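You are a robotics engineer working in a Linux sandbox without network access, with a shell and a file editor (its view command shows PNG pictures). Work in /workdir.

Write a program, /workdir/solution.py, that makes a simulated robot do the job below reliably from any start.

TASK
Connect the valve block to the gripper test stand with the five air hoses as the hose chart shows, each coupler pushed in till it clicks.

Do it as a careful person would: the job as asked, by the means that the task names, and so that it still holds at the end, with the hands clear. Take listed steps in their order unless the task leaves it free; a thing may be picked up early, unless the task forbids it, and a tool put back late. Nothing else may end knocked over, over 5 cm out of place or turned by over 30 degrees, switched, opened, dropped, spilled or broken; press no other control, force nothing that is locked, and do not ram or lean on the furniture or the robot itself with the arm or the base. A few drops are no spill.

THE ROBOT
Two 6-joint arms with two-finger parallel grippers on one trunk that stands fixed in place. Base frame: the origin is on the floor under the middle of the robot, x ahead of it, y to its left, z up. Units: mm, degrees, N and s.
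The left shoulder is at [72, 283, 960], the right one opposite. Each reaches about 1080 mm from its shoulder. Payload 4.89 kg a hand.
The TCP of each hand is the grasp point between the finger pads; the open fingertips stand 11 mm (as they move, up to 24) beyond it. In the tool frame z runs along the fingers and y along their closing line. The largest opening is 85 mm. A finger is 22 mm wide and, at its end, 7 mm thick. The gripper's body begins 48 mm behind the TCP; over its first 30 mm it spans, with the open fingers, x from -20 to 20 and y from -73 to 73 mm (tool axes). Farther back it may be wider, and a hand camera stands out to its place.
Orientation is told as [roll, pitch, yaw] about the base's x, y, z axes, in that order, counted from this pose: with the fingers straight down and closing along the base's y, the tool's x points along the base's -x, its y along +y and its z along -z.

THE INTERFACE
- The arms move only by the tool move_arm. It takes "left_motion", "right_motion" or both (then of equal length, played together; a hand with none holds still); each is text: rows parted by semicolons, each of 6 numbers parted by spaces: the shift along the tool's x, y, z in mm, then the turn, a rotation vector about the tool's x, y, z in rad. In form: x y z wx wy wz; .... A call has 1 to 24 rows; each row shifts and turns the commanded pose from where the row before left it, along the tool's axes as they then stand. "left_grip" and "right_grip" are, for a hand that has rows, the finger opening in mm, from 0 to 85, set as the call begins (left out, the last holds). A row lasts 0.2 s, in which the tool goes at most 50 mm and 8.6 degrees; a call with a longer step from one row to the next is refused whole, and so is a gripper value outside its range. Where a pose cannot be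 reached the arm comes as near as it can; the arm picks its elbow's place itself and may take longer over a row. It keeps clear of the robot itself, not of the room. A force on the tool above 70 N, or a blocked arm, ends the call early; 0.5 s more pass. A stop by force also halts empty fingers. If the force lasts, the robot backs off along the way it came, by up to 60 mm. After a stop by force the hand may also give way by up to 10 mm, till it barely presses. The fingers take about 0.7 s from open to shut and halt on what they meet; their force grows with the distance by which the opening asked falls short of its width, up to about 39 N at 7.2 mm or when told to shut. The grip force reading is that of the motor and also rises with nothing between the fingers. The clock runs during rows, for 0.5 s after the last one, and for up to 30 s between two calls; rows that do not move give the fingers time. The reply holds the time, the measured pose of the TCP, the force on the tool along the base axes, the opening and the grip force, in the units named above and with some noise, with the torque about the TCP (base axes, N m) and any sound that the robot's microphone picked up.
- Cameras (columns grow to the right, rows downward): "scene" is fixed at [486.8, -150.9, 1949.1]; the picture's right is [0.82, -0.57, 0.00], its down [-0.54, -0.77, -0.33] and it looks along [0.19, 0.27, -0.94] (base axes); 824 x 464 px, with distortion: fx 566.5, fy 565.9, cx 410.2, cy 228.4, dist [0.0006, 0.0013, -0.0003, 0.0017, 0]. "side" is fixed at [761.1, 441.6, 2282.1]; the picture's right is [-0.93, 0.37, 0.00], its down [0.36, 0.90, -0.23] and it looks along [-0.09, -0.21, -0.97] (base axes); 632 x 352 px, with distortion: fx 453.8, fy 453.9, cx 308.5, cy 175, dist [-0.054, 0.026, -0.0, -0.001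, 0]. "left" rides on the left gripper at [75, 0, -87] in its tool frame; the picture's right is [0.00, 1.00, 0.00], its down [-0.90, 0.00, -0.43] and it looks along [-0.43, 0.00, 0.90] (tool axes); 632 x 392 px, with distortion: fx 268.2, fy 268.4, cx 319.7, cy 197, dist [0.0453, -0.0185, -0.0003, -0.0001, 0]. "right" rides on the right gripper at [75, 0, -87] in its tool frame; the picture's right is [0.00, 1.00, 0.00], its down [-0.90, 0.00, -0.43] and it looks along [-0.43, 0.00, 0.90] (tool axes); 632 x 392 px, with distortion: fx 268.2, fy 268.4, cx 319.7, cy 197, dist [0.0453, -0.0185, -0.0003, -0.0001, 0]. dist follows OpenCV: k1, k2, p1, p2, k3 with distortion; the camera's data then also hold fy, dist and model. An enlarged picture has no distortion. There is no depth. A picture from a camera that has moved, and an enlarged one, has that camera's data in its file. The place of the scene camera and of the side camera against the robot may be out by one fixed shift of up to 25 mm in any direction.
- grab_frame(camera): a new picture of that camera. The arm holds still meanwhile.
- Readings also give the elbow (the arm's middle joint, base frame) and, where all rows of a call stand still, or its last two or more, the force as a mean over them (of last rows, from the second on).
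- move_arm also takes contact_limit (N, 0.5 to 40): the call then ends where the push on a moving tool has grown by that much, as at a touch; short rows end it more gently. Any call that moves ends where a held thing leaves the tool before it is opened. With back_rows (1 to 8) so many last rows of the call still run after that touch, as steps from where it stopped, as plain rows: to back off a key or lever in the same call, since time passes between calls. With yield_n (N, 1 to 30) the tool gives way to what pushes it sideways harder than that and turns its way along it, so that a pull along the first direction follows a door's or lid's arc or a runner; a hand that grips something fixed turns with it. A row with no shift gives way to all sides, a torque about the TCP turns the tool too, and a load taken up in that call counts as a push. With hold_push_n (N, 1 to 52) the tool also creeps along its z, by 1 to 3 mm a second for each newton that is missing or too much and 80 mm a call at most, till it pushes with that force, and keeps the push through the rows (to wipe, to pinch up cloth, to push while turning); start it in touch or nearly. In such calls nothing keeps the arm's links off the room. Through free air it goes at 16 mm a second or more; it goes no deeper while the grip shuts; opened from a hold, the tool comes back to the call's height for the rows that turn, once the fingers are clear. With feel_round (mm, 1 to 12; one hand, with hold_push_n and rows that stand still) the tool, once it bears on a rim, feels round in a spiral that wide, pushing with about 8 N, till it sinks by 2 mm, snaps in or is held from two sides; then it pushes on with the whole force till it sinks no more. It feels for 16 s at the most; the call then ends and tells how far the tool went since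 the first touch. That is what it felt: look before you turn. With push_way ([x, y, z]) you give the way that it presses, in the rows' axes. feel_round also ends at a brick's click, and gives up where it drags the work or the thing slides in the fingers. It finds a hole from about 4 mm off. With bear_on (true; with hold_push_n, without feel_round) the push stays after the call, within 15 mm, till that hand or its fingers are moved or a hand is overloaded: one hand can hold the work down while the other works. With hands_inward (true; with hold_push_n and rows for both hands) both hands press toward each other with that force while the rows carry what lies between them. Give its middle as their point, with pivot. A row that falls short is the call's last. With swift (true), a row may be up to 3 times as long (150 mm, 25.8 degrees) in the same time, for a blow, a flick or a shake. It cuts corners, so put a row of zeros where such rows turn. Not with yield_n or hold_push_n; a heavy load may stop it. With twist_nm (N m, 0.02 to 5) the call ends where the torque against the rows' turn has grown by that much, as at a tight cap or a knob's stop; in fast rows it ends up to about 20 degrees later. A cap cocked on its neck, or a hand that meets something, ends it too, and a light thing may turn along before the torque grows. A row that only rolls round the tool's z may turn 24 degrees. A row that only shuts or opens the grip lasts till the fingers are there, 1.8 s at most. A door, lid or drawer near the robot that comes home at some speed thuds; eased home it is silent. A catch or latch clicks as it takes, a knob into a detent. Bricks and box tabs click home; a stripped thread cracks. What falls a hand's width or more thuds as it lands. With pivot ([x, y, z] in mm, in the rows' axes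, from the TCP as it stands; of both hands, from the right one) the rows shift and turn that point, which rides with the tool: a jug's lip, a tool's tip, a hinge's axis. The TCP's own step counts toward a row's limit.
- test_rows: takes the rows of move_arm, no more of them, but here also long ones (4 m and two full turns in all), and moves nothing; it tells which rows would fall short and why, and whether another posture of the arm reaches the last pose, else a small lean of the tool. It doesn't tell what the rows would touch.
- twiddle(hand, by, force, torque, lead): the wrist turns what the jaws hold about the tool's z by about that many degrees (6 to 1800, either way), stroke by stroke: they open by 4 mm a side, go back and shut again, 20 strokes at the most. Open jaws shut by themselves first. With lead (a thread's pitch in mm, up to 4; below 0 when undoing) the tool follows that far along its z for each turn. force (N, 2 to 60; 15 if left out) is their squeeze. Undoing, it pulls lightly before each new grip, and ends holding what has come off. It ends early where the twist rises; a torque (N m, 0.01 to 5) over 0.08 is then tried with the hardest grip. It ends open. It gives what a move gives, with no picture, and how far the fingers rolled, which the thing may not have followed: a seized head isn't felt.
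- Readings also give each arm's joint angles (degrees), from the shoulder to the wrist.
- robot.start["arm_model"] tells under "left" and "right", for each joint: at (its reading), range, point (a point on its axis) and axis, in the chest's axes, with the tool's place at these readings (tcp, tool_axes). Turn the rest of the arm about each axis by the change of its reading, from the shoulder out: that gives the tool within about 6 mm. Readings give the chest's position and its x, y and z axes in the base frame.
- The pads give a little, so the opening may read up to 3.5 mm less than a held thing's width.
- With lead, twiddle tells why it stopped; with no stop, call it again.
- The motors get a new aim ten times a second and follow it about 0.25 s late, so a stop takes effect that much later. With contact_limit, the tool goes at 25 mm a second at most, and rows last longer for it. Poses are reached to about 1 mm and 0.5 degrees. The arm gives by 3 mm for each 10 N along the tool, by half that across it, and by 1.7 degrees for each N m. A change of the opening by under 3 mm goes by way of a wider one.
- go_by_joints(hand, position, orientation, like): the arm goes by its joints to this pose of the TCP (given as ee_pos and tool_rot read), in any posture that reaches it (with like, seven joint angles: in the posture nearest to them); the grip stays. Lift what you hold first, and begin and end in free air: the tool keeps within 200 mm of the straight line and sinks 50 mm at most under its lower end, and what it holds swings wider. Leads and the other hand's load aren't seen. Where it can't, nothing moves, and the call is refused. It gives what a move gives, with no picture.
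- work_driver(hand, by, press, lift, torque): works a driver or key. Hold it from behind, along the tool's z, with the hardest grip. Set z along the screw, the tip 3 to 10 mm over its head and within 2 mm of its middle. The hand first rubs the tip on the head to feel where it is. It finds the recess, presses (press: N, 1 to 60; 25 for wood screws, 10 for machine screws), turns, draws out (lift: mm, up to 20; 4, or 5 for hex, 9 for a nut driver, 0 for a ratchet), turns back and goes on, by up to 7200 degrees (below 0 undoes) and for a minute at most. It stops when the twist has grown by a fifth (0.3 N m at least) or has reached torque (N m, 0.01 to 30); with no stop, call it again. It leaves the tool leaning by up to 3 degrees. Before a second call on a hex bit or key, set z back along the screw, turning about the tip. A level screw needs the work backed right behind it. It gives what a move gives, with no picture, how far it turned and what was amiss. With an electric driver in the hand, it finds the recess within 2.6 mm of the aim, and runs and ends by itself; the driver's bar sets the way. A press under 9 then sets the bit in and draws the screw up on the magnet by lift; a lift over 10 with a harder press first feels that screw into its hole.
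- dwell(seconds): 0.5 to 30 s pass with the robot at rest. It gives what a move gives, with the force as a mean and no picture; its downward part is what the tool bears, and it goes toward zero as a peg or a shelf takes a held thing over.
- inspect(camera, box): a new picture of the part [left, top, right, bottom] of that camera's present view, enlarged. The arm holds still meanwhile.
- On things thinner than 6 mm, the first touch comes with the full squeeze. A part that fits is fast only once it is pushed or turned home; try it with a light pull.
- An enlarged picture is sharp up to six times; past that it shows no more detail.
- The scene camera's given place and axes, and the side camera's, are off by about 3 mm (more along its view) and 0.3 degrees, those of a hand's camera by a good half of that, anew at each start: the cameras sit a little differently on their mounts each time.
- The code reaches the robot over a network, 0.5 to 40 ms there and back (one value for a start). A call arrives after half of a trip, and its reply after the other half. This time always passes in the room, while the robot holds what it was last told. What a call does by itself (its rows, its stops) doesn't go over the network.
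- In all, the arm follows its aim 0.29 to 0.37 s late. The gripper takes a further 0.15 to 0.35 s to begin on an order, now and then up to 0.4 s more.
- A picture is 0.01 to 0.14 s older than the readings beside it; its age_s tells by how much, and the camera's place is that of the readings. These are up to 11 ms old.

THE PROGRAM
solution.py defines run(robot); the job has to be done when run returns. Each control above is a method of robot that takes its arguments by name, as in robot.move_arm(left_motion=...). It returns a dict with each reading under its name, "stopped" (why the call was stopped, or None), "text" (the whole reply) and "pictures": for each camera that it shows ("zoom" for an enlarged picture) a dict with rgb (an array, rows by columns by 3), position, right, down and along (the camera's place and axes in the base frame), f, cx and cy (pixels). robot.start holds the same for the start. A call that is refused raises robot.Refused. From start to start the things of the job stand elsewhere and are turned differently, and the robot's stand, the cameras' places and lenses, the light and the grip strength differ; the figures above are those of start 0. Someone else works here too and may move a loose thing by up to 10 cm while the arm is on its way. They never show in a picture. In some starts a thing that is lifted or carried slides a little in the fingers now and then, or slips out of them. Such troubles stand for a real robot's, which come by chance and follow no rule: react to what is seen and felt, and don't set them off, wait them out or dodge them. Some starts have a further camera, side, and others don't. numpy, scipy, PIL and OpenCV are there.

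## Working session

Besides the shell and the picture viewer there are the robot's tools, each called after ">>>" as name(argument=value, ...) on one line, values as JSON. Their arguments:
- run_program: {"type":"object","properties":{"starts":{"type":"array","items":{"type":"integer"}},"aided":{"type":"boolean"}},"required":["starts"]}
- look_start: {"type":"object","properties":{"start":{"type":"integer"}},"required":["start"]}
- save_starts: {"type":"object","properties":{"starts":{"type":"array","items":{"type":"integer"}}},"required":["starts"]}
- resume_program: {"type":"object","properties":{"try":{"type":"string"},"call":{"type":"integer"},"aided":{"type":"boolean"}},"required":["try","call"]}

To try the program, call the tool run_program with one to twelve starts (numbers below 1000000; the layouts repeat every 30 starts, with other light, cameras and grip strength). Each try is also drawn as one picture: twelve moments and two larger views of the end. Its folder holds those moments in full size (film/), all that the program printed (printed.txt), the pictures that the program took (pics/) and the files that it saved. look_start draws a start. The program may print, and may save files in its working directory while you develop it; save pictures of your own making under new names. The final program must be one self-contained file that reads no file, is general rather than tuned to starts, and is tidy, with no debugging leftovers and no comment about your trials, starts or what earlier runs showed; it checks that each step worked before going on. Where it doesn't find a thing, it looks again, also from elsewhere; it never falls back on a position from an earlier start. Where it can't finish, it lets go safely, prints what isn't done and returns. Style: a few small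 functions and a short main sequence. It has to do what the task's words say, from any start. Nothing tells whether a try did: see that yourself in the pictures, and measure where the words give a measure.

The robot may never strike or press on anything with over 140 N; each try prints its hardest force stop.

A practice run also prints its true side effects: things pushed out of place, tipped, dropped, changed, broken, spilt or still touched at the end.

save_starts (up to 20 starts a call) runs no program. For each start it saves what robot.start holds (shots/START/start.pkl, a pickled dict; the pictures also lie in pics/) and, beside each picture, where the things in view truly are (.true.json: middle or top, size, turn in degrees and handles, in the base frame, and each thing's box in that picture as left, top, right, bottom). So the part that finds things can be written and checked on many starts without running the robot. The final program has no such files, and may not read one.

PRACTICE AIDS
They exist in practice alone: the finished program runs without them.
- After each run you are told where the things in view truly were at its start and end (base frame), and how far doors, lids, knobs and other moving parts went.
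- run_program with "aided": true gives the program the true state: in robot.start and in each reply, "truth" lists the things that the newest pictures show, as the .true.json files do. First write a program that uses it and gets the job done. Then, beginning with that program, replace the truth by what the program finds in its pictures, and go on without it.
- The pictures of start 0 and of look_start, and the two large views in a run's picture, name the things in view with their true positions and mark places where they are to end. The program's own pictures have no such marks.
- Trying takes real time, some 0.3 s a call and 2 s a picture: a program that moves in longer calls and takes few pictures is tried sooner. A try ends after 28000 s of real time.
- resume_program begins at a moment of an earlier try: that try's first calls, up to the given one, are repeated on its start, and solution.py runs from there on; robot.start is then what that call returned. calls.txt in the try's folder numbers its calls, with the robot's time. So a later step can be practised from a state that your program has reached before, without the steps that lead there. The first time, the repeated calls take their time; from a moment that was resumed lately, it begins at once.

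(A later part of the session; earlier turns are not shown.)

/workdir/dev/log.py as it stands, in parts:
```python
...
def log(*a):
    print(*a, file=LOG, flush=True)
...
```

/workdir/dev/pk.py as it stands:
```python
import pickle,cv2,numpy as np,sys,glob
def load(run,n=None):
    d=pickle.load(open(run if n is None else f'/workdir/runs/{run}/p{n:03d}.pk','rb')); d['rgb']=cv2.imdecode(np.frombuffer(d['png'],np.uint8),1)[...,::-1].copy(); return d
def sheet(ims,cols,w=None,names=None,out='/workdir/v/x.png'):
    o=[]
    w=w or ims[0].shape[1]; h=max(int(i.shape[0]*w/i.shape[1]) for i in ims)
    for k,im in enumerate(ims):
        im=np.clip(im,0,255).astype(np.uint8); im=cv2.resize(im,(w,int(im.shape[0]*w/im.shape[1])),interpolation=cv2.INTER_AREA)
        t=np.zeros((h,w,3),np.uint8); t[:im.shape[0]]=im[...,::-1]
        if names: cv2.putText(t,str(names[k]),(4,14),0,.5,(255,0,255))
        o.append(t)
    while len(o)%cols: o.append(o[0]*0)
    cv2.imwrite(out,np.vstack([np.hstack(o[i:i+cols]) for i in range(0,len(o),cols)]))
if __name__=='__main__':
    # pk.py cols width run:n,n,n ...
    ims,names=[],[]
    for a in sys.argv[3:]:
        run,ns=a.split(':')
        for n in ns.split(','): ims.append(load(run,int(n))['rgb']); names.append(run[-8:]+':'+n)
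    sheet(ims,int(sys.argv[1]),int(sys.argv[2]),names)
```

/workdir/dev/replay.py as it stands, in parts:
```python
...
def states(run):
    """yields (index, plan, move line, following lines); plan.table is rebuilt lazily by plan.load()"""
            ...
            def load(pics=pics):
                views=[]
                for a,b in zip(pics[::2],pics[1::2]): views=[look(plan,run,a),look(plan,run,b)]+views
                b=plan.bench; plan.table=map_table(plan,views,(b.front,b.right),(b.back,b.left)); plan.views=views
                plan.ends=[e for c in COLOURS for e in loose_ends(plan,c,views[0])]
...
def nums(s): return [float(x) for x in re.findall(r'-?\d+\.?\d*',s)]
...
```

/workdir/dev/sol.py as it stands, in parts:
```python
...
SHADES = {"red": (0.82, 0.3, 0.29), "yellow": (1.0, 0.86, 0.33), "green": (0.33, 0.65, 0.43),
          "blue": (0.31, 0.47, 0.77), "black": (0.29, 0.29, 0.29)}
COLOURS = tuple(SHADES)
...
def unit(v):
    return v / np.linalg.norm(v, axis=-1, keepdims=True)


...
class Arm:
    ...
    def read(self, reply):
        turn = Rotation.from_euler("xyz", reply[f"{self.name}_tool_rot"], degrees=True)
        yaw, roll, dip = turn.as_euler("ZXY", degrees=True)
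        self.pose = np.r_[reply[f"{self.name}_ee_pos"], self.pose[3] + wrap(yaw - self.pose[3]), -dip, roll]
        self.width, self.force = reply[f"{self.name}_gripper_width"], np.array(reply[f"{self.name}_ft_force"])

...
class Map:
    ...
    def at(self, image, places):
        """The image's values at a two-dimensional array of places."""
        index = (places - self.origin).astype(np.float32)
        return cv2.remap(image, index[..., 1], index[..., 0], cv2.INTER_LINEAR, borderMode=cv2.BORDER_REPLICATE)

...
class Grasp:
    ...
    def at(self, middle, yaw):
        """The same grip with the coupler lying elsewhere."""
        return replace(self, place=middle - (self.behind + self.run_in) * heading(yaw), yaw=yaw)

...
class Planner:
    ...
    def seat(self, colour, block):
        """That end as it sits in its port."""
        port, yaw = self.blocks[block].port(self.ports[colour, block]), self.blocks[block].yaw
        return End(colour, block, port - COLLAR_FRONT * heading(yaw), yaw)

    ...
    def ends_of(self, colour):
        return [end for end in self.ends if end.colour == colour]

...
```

```bash
cd /workdir; for b in 022 023 024 029 030 031 033; do python dev/sm.py $b; done | awk '{n=split($0,a,"|"); m=a[1]; c=gsub(/[Psrh]/,"&",m); print c, a[1], substr(a[3],1,30)}' | sort -rn | head -24 | cut -c1-260; cat dev/st_under.py | head -30
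```

```text
48 033_start434  B1s K0P1r1Po B0s R1r1r B1P0Po R0h!0h'1r!0P1r1r!___1h'*!1h'*!1h*!1s*1r1r1r(slip)1r1P!1r!___1h*!1h'*!1h*!1h*!1s*!1r*!1h*!1h*!___1r! Y0s R1r!___1h'*!1h'*!1h*!1h*!1s*!1r*!1h*!1h*!___1r!   seated 0 0 Stopped, as too ma
32 033_start442  B1s K1r0P1Po R0P1P B0rccc0h0P1P Y0s1h1P0P G1h1r!1h'1r!1h'1r'1r1r1h'0P1h'!1r'!1h1P R0P1P'   seated 30 0.75 OK
31 030_start262  B1s K1r(slip)!0P1P B0h'0s R0P1P B0r1s0r1r1h' Y0s1s1P0P B1h'1Pf0h!_0h0r!0h0r0P G1s0P1Pf   seated 10 0.78 OK
31 023_start161  B0s Y0r B1s K1s0P1P R0h0s B0h'0h0r!1sc R1h Y0s1P0P R1s B0s1r!1h1P0P R0h0P1r1P G1s0P1P   seated 10 0.8 OK
30 024_start171  B0s K0P B0h___ K1h'*!1h*!1h*!1h*_1r!__1h*!1h*______ R0P1r1Po______ B0h'__ K1r!_1h*!1h*!1h*___1h*!1h*!__1s*!1r*!_ B1h K1r!___1s*!1r*!1h*_1h'_   seated 0 0 Stopped, as too ma
29 033_start440  B1s K1P0P B0s R0P1Po B1P0r0r(slip)!0h'0P Y0s1h1P0P G1h1h1s0Po1P K1P' B1P G0P1P' R1P' Y1P'   seated 70 0.73 OK
28 030_start279  K0P1P R0P1P B0rc0r(slip)!0h'1r'1rc1r!1h' Y0s'1s0P1P B0P1r(slip)1r(slip)!1h'1P G1s0P1P   seated 10 0.72 OK
28 029_start232  B1s K1r0P1P B0h'0s R0P1P B0r(slip)!0hcc(pop)1P G1h B0h R0r(slip)!0P B0r0P G1s0P1Po Y0s1h1P0P   seated 15 0.23 OK
27 022_start176  R1s K1r0P R1s!1r K1P B1s R0s B0P1r1P R1r Y0s' R1r Y1s1P'0P G1s R0P1r1r1r1Poo G0P1P   seated 10 0.76 OK
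25 024_start200  B1s K1P0P B0s0r R0P1P B0P1r1r1P Y0s1h1P0P__ G1h!_1h*!1h*!1h*!1h*1r0P1P   seated 10 0.78 OK
25 024_start196  R1s1h B0s K0P1P R0P1r!1h1P G1s B0r0r!0h0P1P G1r0P1P Y0s1h1P0r0P   seated 10 0.73 OK
25 022_start172  B1s'!1r'(slip)!1h K1r'0P1P B0s0r(slip)! R0P1P B0h0P1r1P Y0s1h1P0P G1s0P1P   seated 10 0.79 OK
24 033_start436  R1s B0s K0P1P R0P1P B0r0P1P Y0s1h0rc0r0h1P0r0P G1s0P1P K0P1P   seated 30 0.75 OK
24 022_start179  K1r0P1P R0s B1h1r R0P1P B0P1r!_1h1r!1r1r!1h1P Y0s1P0P G1s0P1P   seated 10 0.8 OK
23 030_start292  B1s K1r0P1P R0P B0h'0s R1P B0r1s'0P1r!1h1P Y0s1h1P0P G1s0P1P   seated 10 0.78 OK
23 030_start233  K0P1r1P R0s1s B0P1P Y0s'1s1P'0P R0s0r0h'0P1P G1r!1h1s0P1P   seated 10 0.8 OK
23 022_start165  K0P1P Y0h'0h'0s1s1P'0P R1s0r(slip)!0P!0h0P1P B0s1P0P G1s0P1Po   seated 10 0.79 OK
22 033_start443  K0P1r'1P R0s B0P1h'1Po R0s0h0P1h'1P G1h' Y0s'1s0P1P G1s0P1P   seated 10 0.81 OK
22 031_start420  B0s1s' K0P1P R1s0P1P B1P0P Y0h!0h0s1h'1P0P G1h!1h1s0P1P   seated 10 0.81 OK
22 029_start321  K0P1P R0P1P B0r0r1P0r!0h'!_0h!__0s*!0r*0Poo Y0s1s1P0P G1s0P1P   seated 10 0.81 OK
22 022_start175  B0s K0P1P R0P1Po B0P1rc1r(slip)!1h1P Y0h0s1h1P0r0P G1s0P1Po   seated 10 0.72 OK
22 022_start150  B0s1s' K0P1P R1s1r0P1P B1P0P Y0h0s'1h1Po0P G1h!1h1s0P1Pf   seated 10 0.8 OK
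21 033_start435  K0P1P Y0h'0s'1s0P1P R1s0r0r0P1r1P B0s1P0P G1s0P1Po   seated 10 0.79 OK
21 030_start230  B1s K1P0P B0s R0P1P B1Po0P(pop) K1r1P Y0s1h1P0Pf G1h1h1s0P1P   seated 16 0.37 OK
import sys,glob,os,pickle; sys.path.insert(0,'dev')
from replay import *
from multiprocessing import Pool
def one(run):
    out=[]
    try:
        k,plan,line,rest=next(states(run)); plan.load()
    except Exception as e: return out
    t=plan.table
    for e in plan.ends:
        if len(e.hose)<3: continue
        P=np.linspace(e.hose[:-1],e.hose[1:],5,axis=1,endpoint=False).reshape(-1,3)
        for c in COLOURS:
            if c==e.colour or not plan.ends_of(c): continue
            h=np.concatenate([x.hose for x in plan.ends_of(c)])
            lab,n=ndimage.label(gap_to(h,P)<5)
            if not n: continue
            Q=P[lab==1]; i0=np.flatnonzero(lab==1)[0]
            if i0>260: continue
            own=t.at(t.layers[e.colour],Q[None])[0]; own3=t.at(ndimage.maximum_filter(t.layers[e.colour],3),Q[None])[0]; th=t.at(t.layers[c],Q[None])[0]
            sh=t.at(t.shades,Q[None])[0]; ab=(1-sh)@np.linalg.pinv(1-np.array([SHADES[e.colour],SHADES[c]])); own3=-(ab[:,1]-ab[:,0]).max()+0*own3; own=ab[:,0]; th=ab[:,1]
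            mid=Q[len(Q)//2]; s=np.arange(-16,16,.25)
            g=grid(mid-4*UP,-AHEAD,s,-LEFT,s); best=max(plan.views,key=lambda v:v.sees(g).mean())
            out.append(dict(run=run,key=e.key,c=c,i0=i0,n=len(Q),own=own.min(),own3=own3.min(),th=th.max(),im=np.clip(best.sample(g),0,255).astype(np.uint8)))
    return out
runs=[os.path.basename(r) for r in sorted(glob.glob('runs/02[1-4]_*'))]
with Pool(4) as p: D=sum(p.map(one,runs),[])
pickle.dump(D,open('/tmp/under.pk','wb')); print(len(D))
```

```bash
cd /workdir; cat > dev/st_hook.py <<'E'
import sys,glob,os,pickle; sys.path.insert(0,'dev')
from replay import *
from multiprocessing import Pool
def covers(plan,end):
    t=plan.table; out=[]
    if len(end.hose)<4: return out
    places = ndimage.zoom(end.hose[:60], (5, 1), order=1, mode="nearest")
    dark = 1 - t.at(t.shades, places[None])[0]
    for c in COLOURS:
        if c==end.colour: continue
        near=t.at(ndimage.maximum_filter(t.layers[c],7),places[None])[0]>.9
        own,other=(dark@np.linalg.pinv(1-np.array([SHADES[end.colour],SHADES[c]]))).T
        lab,n=ndimage.label(near)
        for j in range(1,n+1):
            i=np.flatnonzero((lab==j)&(other>own+.1)&(np.arange(len(lab))>6))
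            if len(i):
                i=i[0]; out.append((c,i,places[i],unit(places[max(i-12,0)]-places[min(i+12,len(places)-1)])))
    return out
def one(run):
    out=[]
    for k,plan,line,rest in states(run):
        if not line.startswith('MOVE') or 'behind 2.0' not in line: continue
        if any('TROUBLE' in l and 'slipped' not in l for l in rest): continue
        key=eval(re.search(r"\(.*?\)",line)[0]); plan.load(); e=next((e for e in plan.ends if e.key==key),None)
        if e is None: continue
        arr=[np.array(nums(a)) for a in re.findall(r'\[(.*?)\]',line)]; S=arr[1] if len(arr)>1 else plan.seat(*key).middle
        cs=[(c,int(i),round(float(-(S-P)[:2]@d[:2])),len(plan.ends_of(c))) for c,i,P,d in covers(plan,e)]
        out.append(dict(run=run,k=k,key=key,plug=len(arr)==1,cs=cs))
    return out
if __name__=='__main__':
  runs=[os.path.basename(r) for a in sys.argv[1:] for r in sorted(glob.glob(f'runs/{a}*'))]
  with Pool(2) as p: D=sum(p.map(one,runs,1),[])
  pickle.dump(D,open('/tmp/hook.pk','wb'))
E
time python dev/st_hook.py 022 023 024 029 030 031 033; python - <<'E'
import pickle
D=pickle.load(open('/tmp/hook.pk','rb')); print(len(D), sum(bool(d['cs']) for d in D))
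for plug in (0,1):
    H=[d for d in D if d['plug']==plug and any(c[2]>0 for c in d['cs'])]; print('plug',plug,len(H),'of',sum(d['plug']==plug for d in D))
    for d in sorted(H,key=lambda d:-max(c[2] for c in d['cs']))[:40]: print('  ',d['run'][:3],d['run'][-3:],d['k'],d['key'],[c for c in d['cs'] if c[2]>0])
E
```

```text
Still running in the background as job /tmp/bash_jobs.1000/bbb01892d113 (pid 11316).
```

```bash
cat /tmp/bash_jobs.1000/bbb01892d113/std*; ps aux | grep st_hook | head -4; nproc
```

```text
agent    11547  0.0  0.0   4320  2676 ?        S    06:55   0:00 grep st_hook
2
```

```bash
cat /tmp/bash_jobs.1000/bbb01892d113/std*
```

```text
real	24m37.772s
user	46m52.099s
sys	1m11.659s
1276 346
plug 0 81 of 451
   030 225 15 ('green', 1) [('red', 67, 326, 0), ('yellow', 71, 320, 0), ('blue', 118, 274, 0), ('blue', 219, 53, 0), ('black', 213, 84, 0)]
   033 435 16 ('green', 1) [('red', 84, 325, 0), ('yellow', 86, 323, 0), ('black', 89, 320, 0)]
   030 292 18 ('green', 1) [('red', 68, 304, 0), ('yellow', 77, 292, 0), ('blue', 116, 258, 0), ('blue', 180, 131, 0), ('black', 63, 310, 0), ('black', 79, 290, 0), ('black', 133, 241, 0), ('black', 170, 175, 0)]
   022 172 18 ('green', 1) [('red', 62, 309, 0), ('blue', 115, 259, 0), ('blue', 176, 135, 0), ('black', 76, 294, 0), ('black', 134, 238, 0), ('black', 169, 161, 0)]
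   030 262 10 ('blue', 0) [('black', 234, 262, 0)]
   022 165 17 ('green', 1) [('blue', 122, 245, 0), ('blue', 239, 13, 0), ('black', 236, 28, 0)]
   030 262 26 ('green', 1) [('red', 65, 234, 0), ('yellow', 71, 225, 0), ('black', 73, 222, 0)]
   029 291 4 ('blue', 0) [('black', 21, 217, 0)]
   030 351 4 ('blue', 0) [('black', 18, 217, 0)]
   029 231 4 ('blue', 0) [('black', 11, 214, 0)]
   029 261 4 ('blue', 0) [('black', 15, 214, 0)]
   024 197 4 ('red', 0) [('blue', 286, 205, 2), ('black', 285, 205, 0)]
   029 321 4 ('blue', 0) [('black', 24, 205, 0)]
   033 441 4 ('blue', 0) [('black', 27, 204, 0)]
   030 411 4 ('blue', 0) [('black', 30, 203, 0)]
   033 434 22 ('red', 1) [('black', 23, 203, 0)]
   033 442 21 ('green', 1) [('blue', 60, 203, 0), ('black', 61, 202, 0)]
   033 437 5 ('red', 0) [('blue', 275, 196, 2), ('black', 275, 196, 0)]
   033 434 25 ('red', 1) [('black', 23, 185, 0)]
   033 442 19 ('green', 1) [('blue', 69, 180, 0)]
   029 321 14 ('blue', 0) [('black', 119, 173, 0)]
   030 238 5 ('red', 0) [('blue', 299, 169, 0), ('black', 298, 169, 0)]
   030 254 5 ('red', 1) [('blue', 126, 47, 2), ('black', 34, 169, 0), ('black', 125, 49, 0)]
   033 434 21 ('red', 1) [('black', 24, 165, 0)]
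   033 442 20 ('green', 1) [('blue', 66, 164, 0)]
   029 291 9 ('blue', 0) [('black', 170, 163, 0)]
   023 161 7 ('red', 0) [('blue', 237, 159, 2), ('black', 236, 156, 0)]
   033 434 6 ('red', 1) [('blue', 97, 150, 2), ('black', 89, 158, 0), ('black', 115, 116, 0)]
   023 167 6 ('red', 0) [('blue', 250, 150, 2), ('black', 249, 146, 0)]
   030 411 9 ('blue', 0) [('black', 172, 142, 0)]
   033 433 3 ('blue', 0) [('black', 134, 126, 0)]
   033 442 6 ('blue', 0) [('black', 7, 122, 0), ('black', 125, 27, 0)]
   022 172 12 ('blue', 1) [('black', 12, 120, 0)]
   022 159 7 ('blue', 1) [('black', 46, 118, 0)]
   030 262 9 ('blue', 1) [('black', 247, 109, 0)]
   029 224 9 ('red', 1) [('blue', 198, 25, 2), ('blue', 238, 107, 2), ('black', 197, 19, 0), ('black', 236, 106, 0)]
   031 426 2 ('blue', 0) [('black', 86, 100, 0)]
   022 176 9 ('blue', 1) [('black', 72, 85, 0), ('black', 238, 97, 0)]
   022 176 20 ('red', 1) [('black', 196, 96, 0), ('black', 249, 1, 0)]
   023 166 6 ('red', 1) [('blue', 298, 94, 2), ('black', 296, 96, 0)]
plug 1 82 of 825
   030 262 28 ('green', 1) [('red', 127, 327, 0), ('yellow', 129, 332, 0), ('black', 125, 318, 0)]
   031 429 7 ('black', 1) [('blue', 270, 248, 0)]
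   022 160 2 ('black', 1) [('red', 281, 246, 2)]
   023 162 2 ('black', 1) [('red', 281, 246, 2)]
   029 224 8 ('red', 0) [('blue', 235, 246, 2), ('black', 233, 240, 0)]
   031 430 2 ('black', 1) [('red', 277, 241, 2)]
   033 432 2 ('black', 1) [('red', 290, 240, 2)]
   033 435 12 ('red', 1) [('green', 259, 223, 2), ('black', 259, 223, 0), ('black', 263, 236, 0)]
   024 204 1 ('black', 0) [('blue', 289, 232, 2)]
   033 436 2 ('black', 0) [('blue', 263, 232, 2)]
   030 225 5 ('red', 1) [('green', 291, 227, 2), ('black', 292, 230, 0)]
   023 151 3 ('red', 0) [('blue', 291, 224, 2), ('black', 290, 224, 0)]
   031 421 3 ('red', 0) [('blue', 298, 221, 2), ('black', 297, 220, 0)]
   022 175 2 ('black', 1) [('red', 284, 220, 2)]
   024 169 3 ('red', 0) [('blue', 257, 219, 2), ('black', 256, 215, 0)]
   031 423 1 ('black', 0) [('blue', 283, 216, 2)]
   024 193 10 ('blue', 1) [('red', 290, 212, 0), ('black', 288, 213, 0)]
   024 168 3 ('black', 1) [('blue', 271, 212, 2)]
   023 153 1 ('black', 0) [('blue', 277, 210, 2)]
   030 351 0 ('black', 0) [('blue', 281, 210, 2)]
   030 411 0 ('black', 0) [('blue', 281, 210, 2)]
   033 441 0 ('black', 0) [('blue', 281, 210, 2)]
   029 321 0 ('black', 0) [('blue', 281, 209, 2)]
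   029 231 0 ('black', 0) [('blue', 281, 208, 2)]
   029 261 0 ('black', 0) [('blue', 281, 208, 2)]
   023 152 1 ('black', 0) [('blue', 283, 207, 2)]
   029 229 3 ('red', 0) [('blue', 253, 206, 2), ('black', 251, 198, 0)]
   029 291 0 ('black', 0) [('blue', 281, 206, 2)]
   030 381 0 ('black', 0) [('blue', 281, 206, 2)]
   031 422 1 ('black', 0) [('blue', 278, 202, 2)]
   033 439 3 ('red', 0) [('blue', 250, 192, 2), ('black', 249, 186, 0)]
   030 351 5 ('blue', 1) [('black', 271, 191, 0)]
   022 174 4 ('red', 1) [('blue', 285, 184, 2), ('black', 285, 184, 0)]
   022 179 16 ('blue', 1) [('red', 290, 174, 0), ('black', 288, 177, 0)]
   033 435 17 ('green', 0) [('blue', 194, 176, 0)]
   030 225 16 ('green', 0) [('blue', 202, 171, 0), ('black', 201, 170, 0), ('black', 230, 120, 0)]
   029 231 5 ('blue', 1) [('black', 286, 170, 0)]
   022 176 18 ('red', 0) [('blue', 201, 169, 0), ('black', 198, 157, 0)]
   031 431 1 ('black', 0) [('blue', 256, 167, 2)]
   022 165 18 ('green', 0) [('blue', 207, 162, 0)]
```

```bash
cd /workdir; awk '/^MOVE 11 /,/^MOVE 18 /' runs/033_start434/log.txt | grep -E "MOVE|picture|down|raised|left_grip': (0|9.5)|contact_limit': [68]" | cut -c1-170 | head -40; python - <<'E'
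import sys; sys.path.insert(0,'dev')
import pk,cv2,numpy as np,re
L=open('runs/033_start434/log.txt').read().split('\n'); ns=[]
for i,l in enumerate(L):
    if re.match(r'MOVE (6|11|13|14|22|27) ',l):
        ns.append(int(next(re.search(r'picture (\d+) \w+ None',m)[1] for m in L[i:] if re.search(r'picture (\d+) \w+ None',m))))
ims=[cv2.resize(pk.load('033_start434',n)['rgb'][60:260,170:470],(750,500),interpolation=cv2.INTER_CUBIC)*1.3 for n in ns]
pk.sheet(ims,2,750,ns)
E
```

```text
MOVE 11 ('red', 1) left [684.5  40.1 866.1] -45 behind 2.0 0 0 0 raised 3.6 to (array([585.1,  43.8, 866.1]), -110, 64.0) red yellow green 
  [255] picture 59 left None
   down [ 0.3 -0.4  1.3 -0.3 -0.4 -0.3]
  [259] t=590 l rows=1 {'left_grip': 9.5} [686.0, 37.9, 889.2] [-0.3, 0.3, -44.3] f [0.28, 0.03, 0.37] w 16.3 20.1 head pan, tilt: [3.7, 41.7]
  [265] picture 60 left [0, 0, 330, 290]
  [266] picture 61 left [302, 0, 632, 290]
MOVE 12 ('red', 0) left [665.1 246.4 866.1] 48 behind 2.0 6 0 0 raised 0 to None red yellow green 
  [268] picture 62 left None
   down [ 0.2  0.3 -0.1 -0.2 -0.3  0. ]
  [272] t=619 l rows=1 {'left_grip': 0} [665.3, 246.5, 885.2] [0.0, -5.7, 48.8] f [-0.27, 0.2, 0.56] w 14.0 34.1 head pan, tilt: [3.7, 41.7]
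  [273] t=622 l rows=15 {'contact_limit': 8} [653.3, 232.4, 944.9] [0.0, -5.7, 48.8] f [-0.1, 0.4, -1.0] w 14.0 33.5 head pan, tilt: [3.7, 41.7]
  [274] t=626 l rows=15 {'contact_limit': 8} [709.6, 262.5, 948.5] [-0.2, -6.0, 23.7] f [1.3, 0.7, 0.4] w 14.0 33.6 head pan, tilt: [3.7, 41.7]
  [275] t=630 l rows=14 {'contact_limit': 8} [760.4, 291.0, 948.4] [-0.1, -6.0, 0.2] f [-0.15, -0.34, -0.48] w 14.0 34.3 head pan, tilt: [3.7, 41.7]
  [276] picture 63 left [255, 195, 385, 300]
  [287] picture 64 left [0, 0, 330, 290]
  [288] picture 65 left [302, 0, 632, 290]
MOVE 13 ('red', 1) left [687.   39.4 866.1] -45 behind 2.0 0 0 0 raised 3.6 to (array([584.9,  43.9, 866.1]), -104, 64.0) red yellow green 
  [290] picture 66 left None
   down [ 0.6  0.4 -3.5 -0.3 -0.1  0. ]
   raised [ 0.4  0.1 -0.3 -0.3 -0.2  0. ]
  [296] t=674 l rows=1 {'left_grip': 9.5} [687.4, 38.6, 887.4] [0.0, 0.2, -42.3] f [-0.16, 0.04, -0.02] w 15.3 20.3 head pan, tilt: [3.7, 41.7]
  [297] t=676 l rows=16 {'contact_limit': 6} [679.4, 46.0, 902.6] [0.2, -0.3, -42.2] f [1.9, -0.2, -1.3] w 15.3 20.3 head pan, tilt: [3.7, 41.7] stopped in row 7 (left ha
  [304] picture 67 left [0, 0, 330, 290]
  [305] picture 68 left [302, 0, 632, 290]
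MOVE 14 ('red', 1) left [684.3  45.5 866.1] -41 behind 2.0 0 0 0 raised 3.6 to (array([643.3, 253.6, 866.1]), -56, 64.0) red yellow green 
  [307] picture 69 left None
   down [-0.2 -0.3 -3.5 -0.3 -0.1 -0.2]
   raised [-0.1 -0.4 -0.5 -0.3 -0.1 -0.3]
  [313] t=714 l rows=1 {'left_grip': 9.5} [686.8, 44.1, 887.1] [-0.3, 0.1, -35.9] f [-0.09, 0.21, -0.02] w 15.9 23.2 head pan, tilt: [3.7, 41.7]
  [319] picture 70 left [0, 0, 330, 290]
  [320] picture 71 left [302, 0, 632, 290]
  [322] picture 72 left [0, 0, 330, 290]
  [323] picture 73 left [302, 0, 632, 290]
  [326] picture 74 right [0, 0, 330, 290]
  [327] picture 75 right [302, 0, 632, 290]
  [330] picture 76 left [0, 0, 330, 290]
  [331] picture 77 left [302, 0, 632, 290]
MOVE 18 ('red', 1) right [656.9  71.  866.1] -68 behind 40.0 0 0 0 raised 0 to (array([586.9,  71. , 866.1]), -28, 50) red yellow green crowding
```

View /workdir/v/x.png

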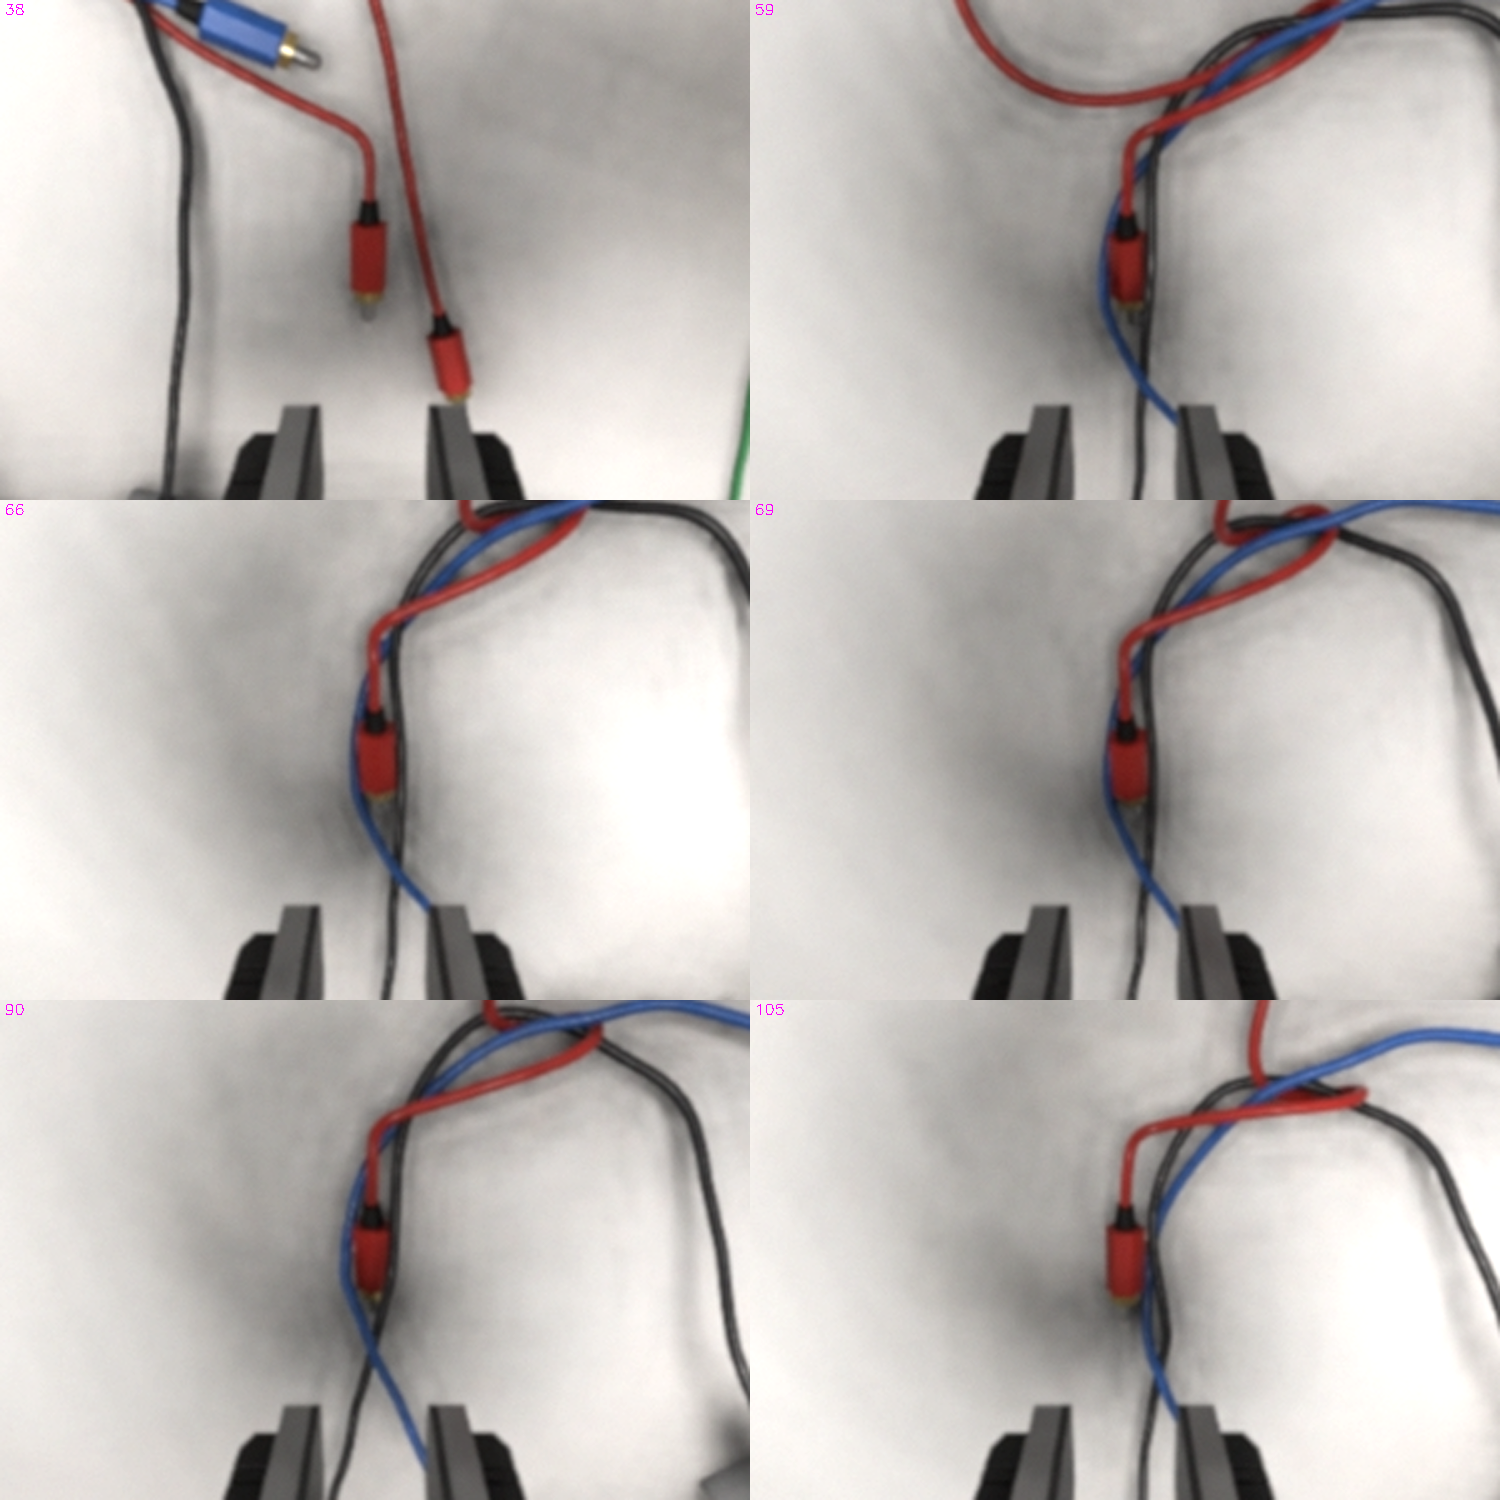

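```bash
cd /workdir; cat > dev/closeups.py <<'E'
# closeups.py cols run:k,k  -> the look from above before those moves
import sys; sys.path.insert(0,'dev')
import pk,cv2,numpy as np,re
cols=int(sys.argv[1]); ims=[];names=[]
for spec in sys.argv[2:]:
    run,ks=spec.split(':'); L=open(f'runs/{run}/log.txt').read().split('\n')
    for i,l in enumerate(L):
        m=re.match(r'MOVE (\d+) ',l)
        if m and m[1] in ks.split(','):
            n=int(next(re.search(r'picture (\d+) \w+ None',m)[1] for m in L[i:] if re.search(r'picture (\d+) \w+ None',m)))
            im=pk.load(run,n)['rgb'][50:260,170:470].astype(np.float32); ims.append(cv2.resize(im*200/np.median(im),(750,525),interpolation=cv2.INTER_CUBIC)); names.append(run[-3:]+':'+m[1])
pk.sheet(ims,cols,1600//cols,names)
E
for r in 024_start171 029_start321 024_start200 033_start442 030_start262; do echo $r; grep -E "^(MOVE|TROUBLE)" runs/$r/log.txt | grep -B1 TROUBLE | grep -v '^--' | cut -c1-75 | paste - - | sed 's/MOVE //;s/TROUBLE//;s/866...//' | head -9; done
```

```text
024_start171
6 ('black', 1) right [536.2  77.8  -76 behind 50.0 0 0 0 raised 	 it does not lie as expected
7 ('black', 1) left [529.8  97.   -69 behind 70.0 0 0 0 raised 0	 the fingers shut to 5.5 mm
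8 ('black', 1) left [525.4 116.9  -66 behind 90.0 0 0 0 raised 0	 the fingers met something
11 ('black', 1) left [527.4  77.7  -79 behind 2.0 0 0 0 raised 3	 the fingers met something
14 ('black', 1) left [517.5 113.6  -77 behind 40.0 0 0 0 raised 	 it does not lie as expected
34 ('black', 1) left [557.3 -50.2  -84 behind 2.0 0 0 0 raised 3	 the fingers met something
36 ('black', 1) left [534.9  19.8  -77 behind 80.0 0 0 0 raised 	 the fingers shut to 5.5 mm
37 ('black', 1) left [544.6 -16.5  -67 behind 40.0 0 0 0 raised 	 it does not lie as expected
42 ('black', 1) left [511.8 182.1  -75 behind 40.0 0 0 0 raised 	 it does not lie as expected
029_start321
7 ('blue', 0) left [621.4 137.2 867.1] 83 behind 2.0 0 0 0 raised 3.6 	 it does not lie as expected
8 ('blue', 0) right [619.2  33.7 867.1] -29 behind 140.0 0 0 0 raised 	 it does not lie as expected
10 ('blue', 0) left [628.8  79.3 867.1] 119 behind 60.0 0 0 0 raised 0	 it does not lie as expected
13 ('blue', 0) left [621.6 137.3 867.1] 84 behind 2.0 0 0 0 raised 0 t	 the fingers met something
024_start200
17 ('green', 1) left [661.7 215.2  -52 behind 240.0 0 0 0 raised	 it does not lie as expected
19 ('green', 1) left [687.  201.7  -7 behind 210.0 0 0 0 raised 	 the fingers met something
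20 ('green', 1) left [756.9 250.5  58 behind 120.0 0 0 -180 rais	 the fingers met something
21 ('green', 1) left [704.8 206.2  18 behind 190.0 0 0 0 raised 	 the fingers met something
033_start442
15 ('green', 1) left [771.5 250.7  43 behind 2.0 7 0 0 raised 3.	 it does not lie as expected
17 ('green', 1) left [747.5 226.7  42 behind 2.0 7 0 0 raised 3.	 it does not lie as expected
24 ('green', 1) right [625.5  77.5  -42 behind 60.0 0 0 0 raised	 it does not lie as expected
25 ('green', 1) right [689.   44.4  -19 behind 2.0 0 0 0 raised 	 the fingers met something
030_start262
1 ('black', 1) left [716.1  18.2  -8 behind 2.0 0 0 0 raised 3.6	 it slipped out of the fingers
19 ('blue', 0) left [772.5 -28.2  132 behind 200.0 20 0 -180 rai	 it does not lie as expected
22 ('blue', 0) left [640.8 -26.7  -66 behind 2.0 0 0 0 raised 3.	 the fingers met something
```

```bash
cd /workdir; python dev/closeups.py 4 024_start171:6,7,11,34 029_start321:7,13,14 024_start200:17,19,22,23 033_start442:15,17,19,25 030_start262:22
```

```text
(no output)
```

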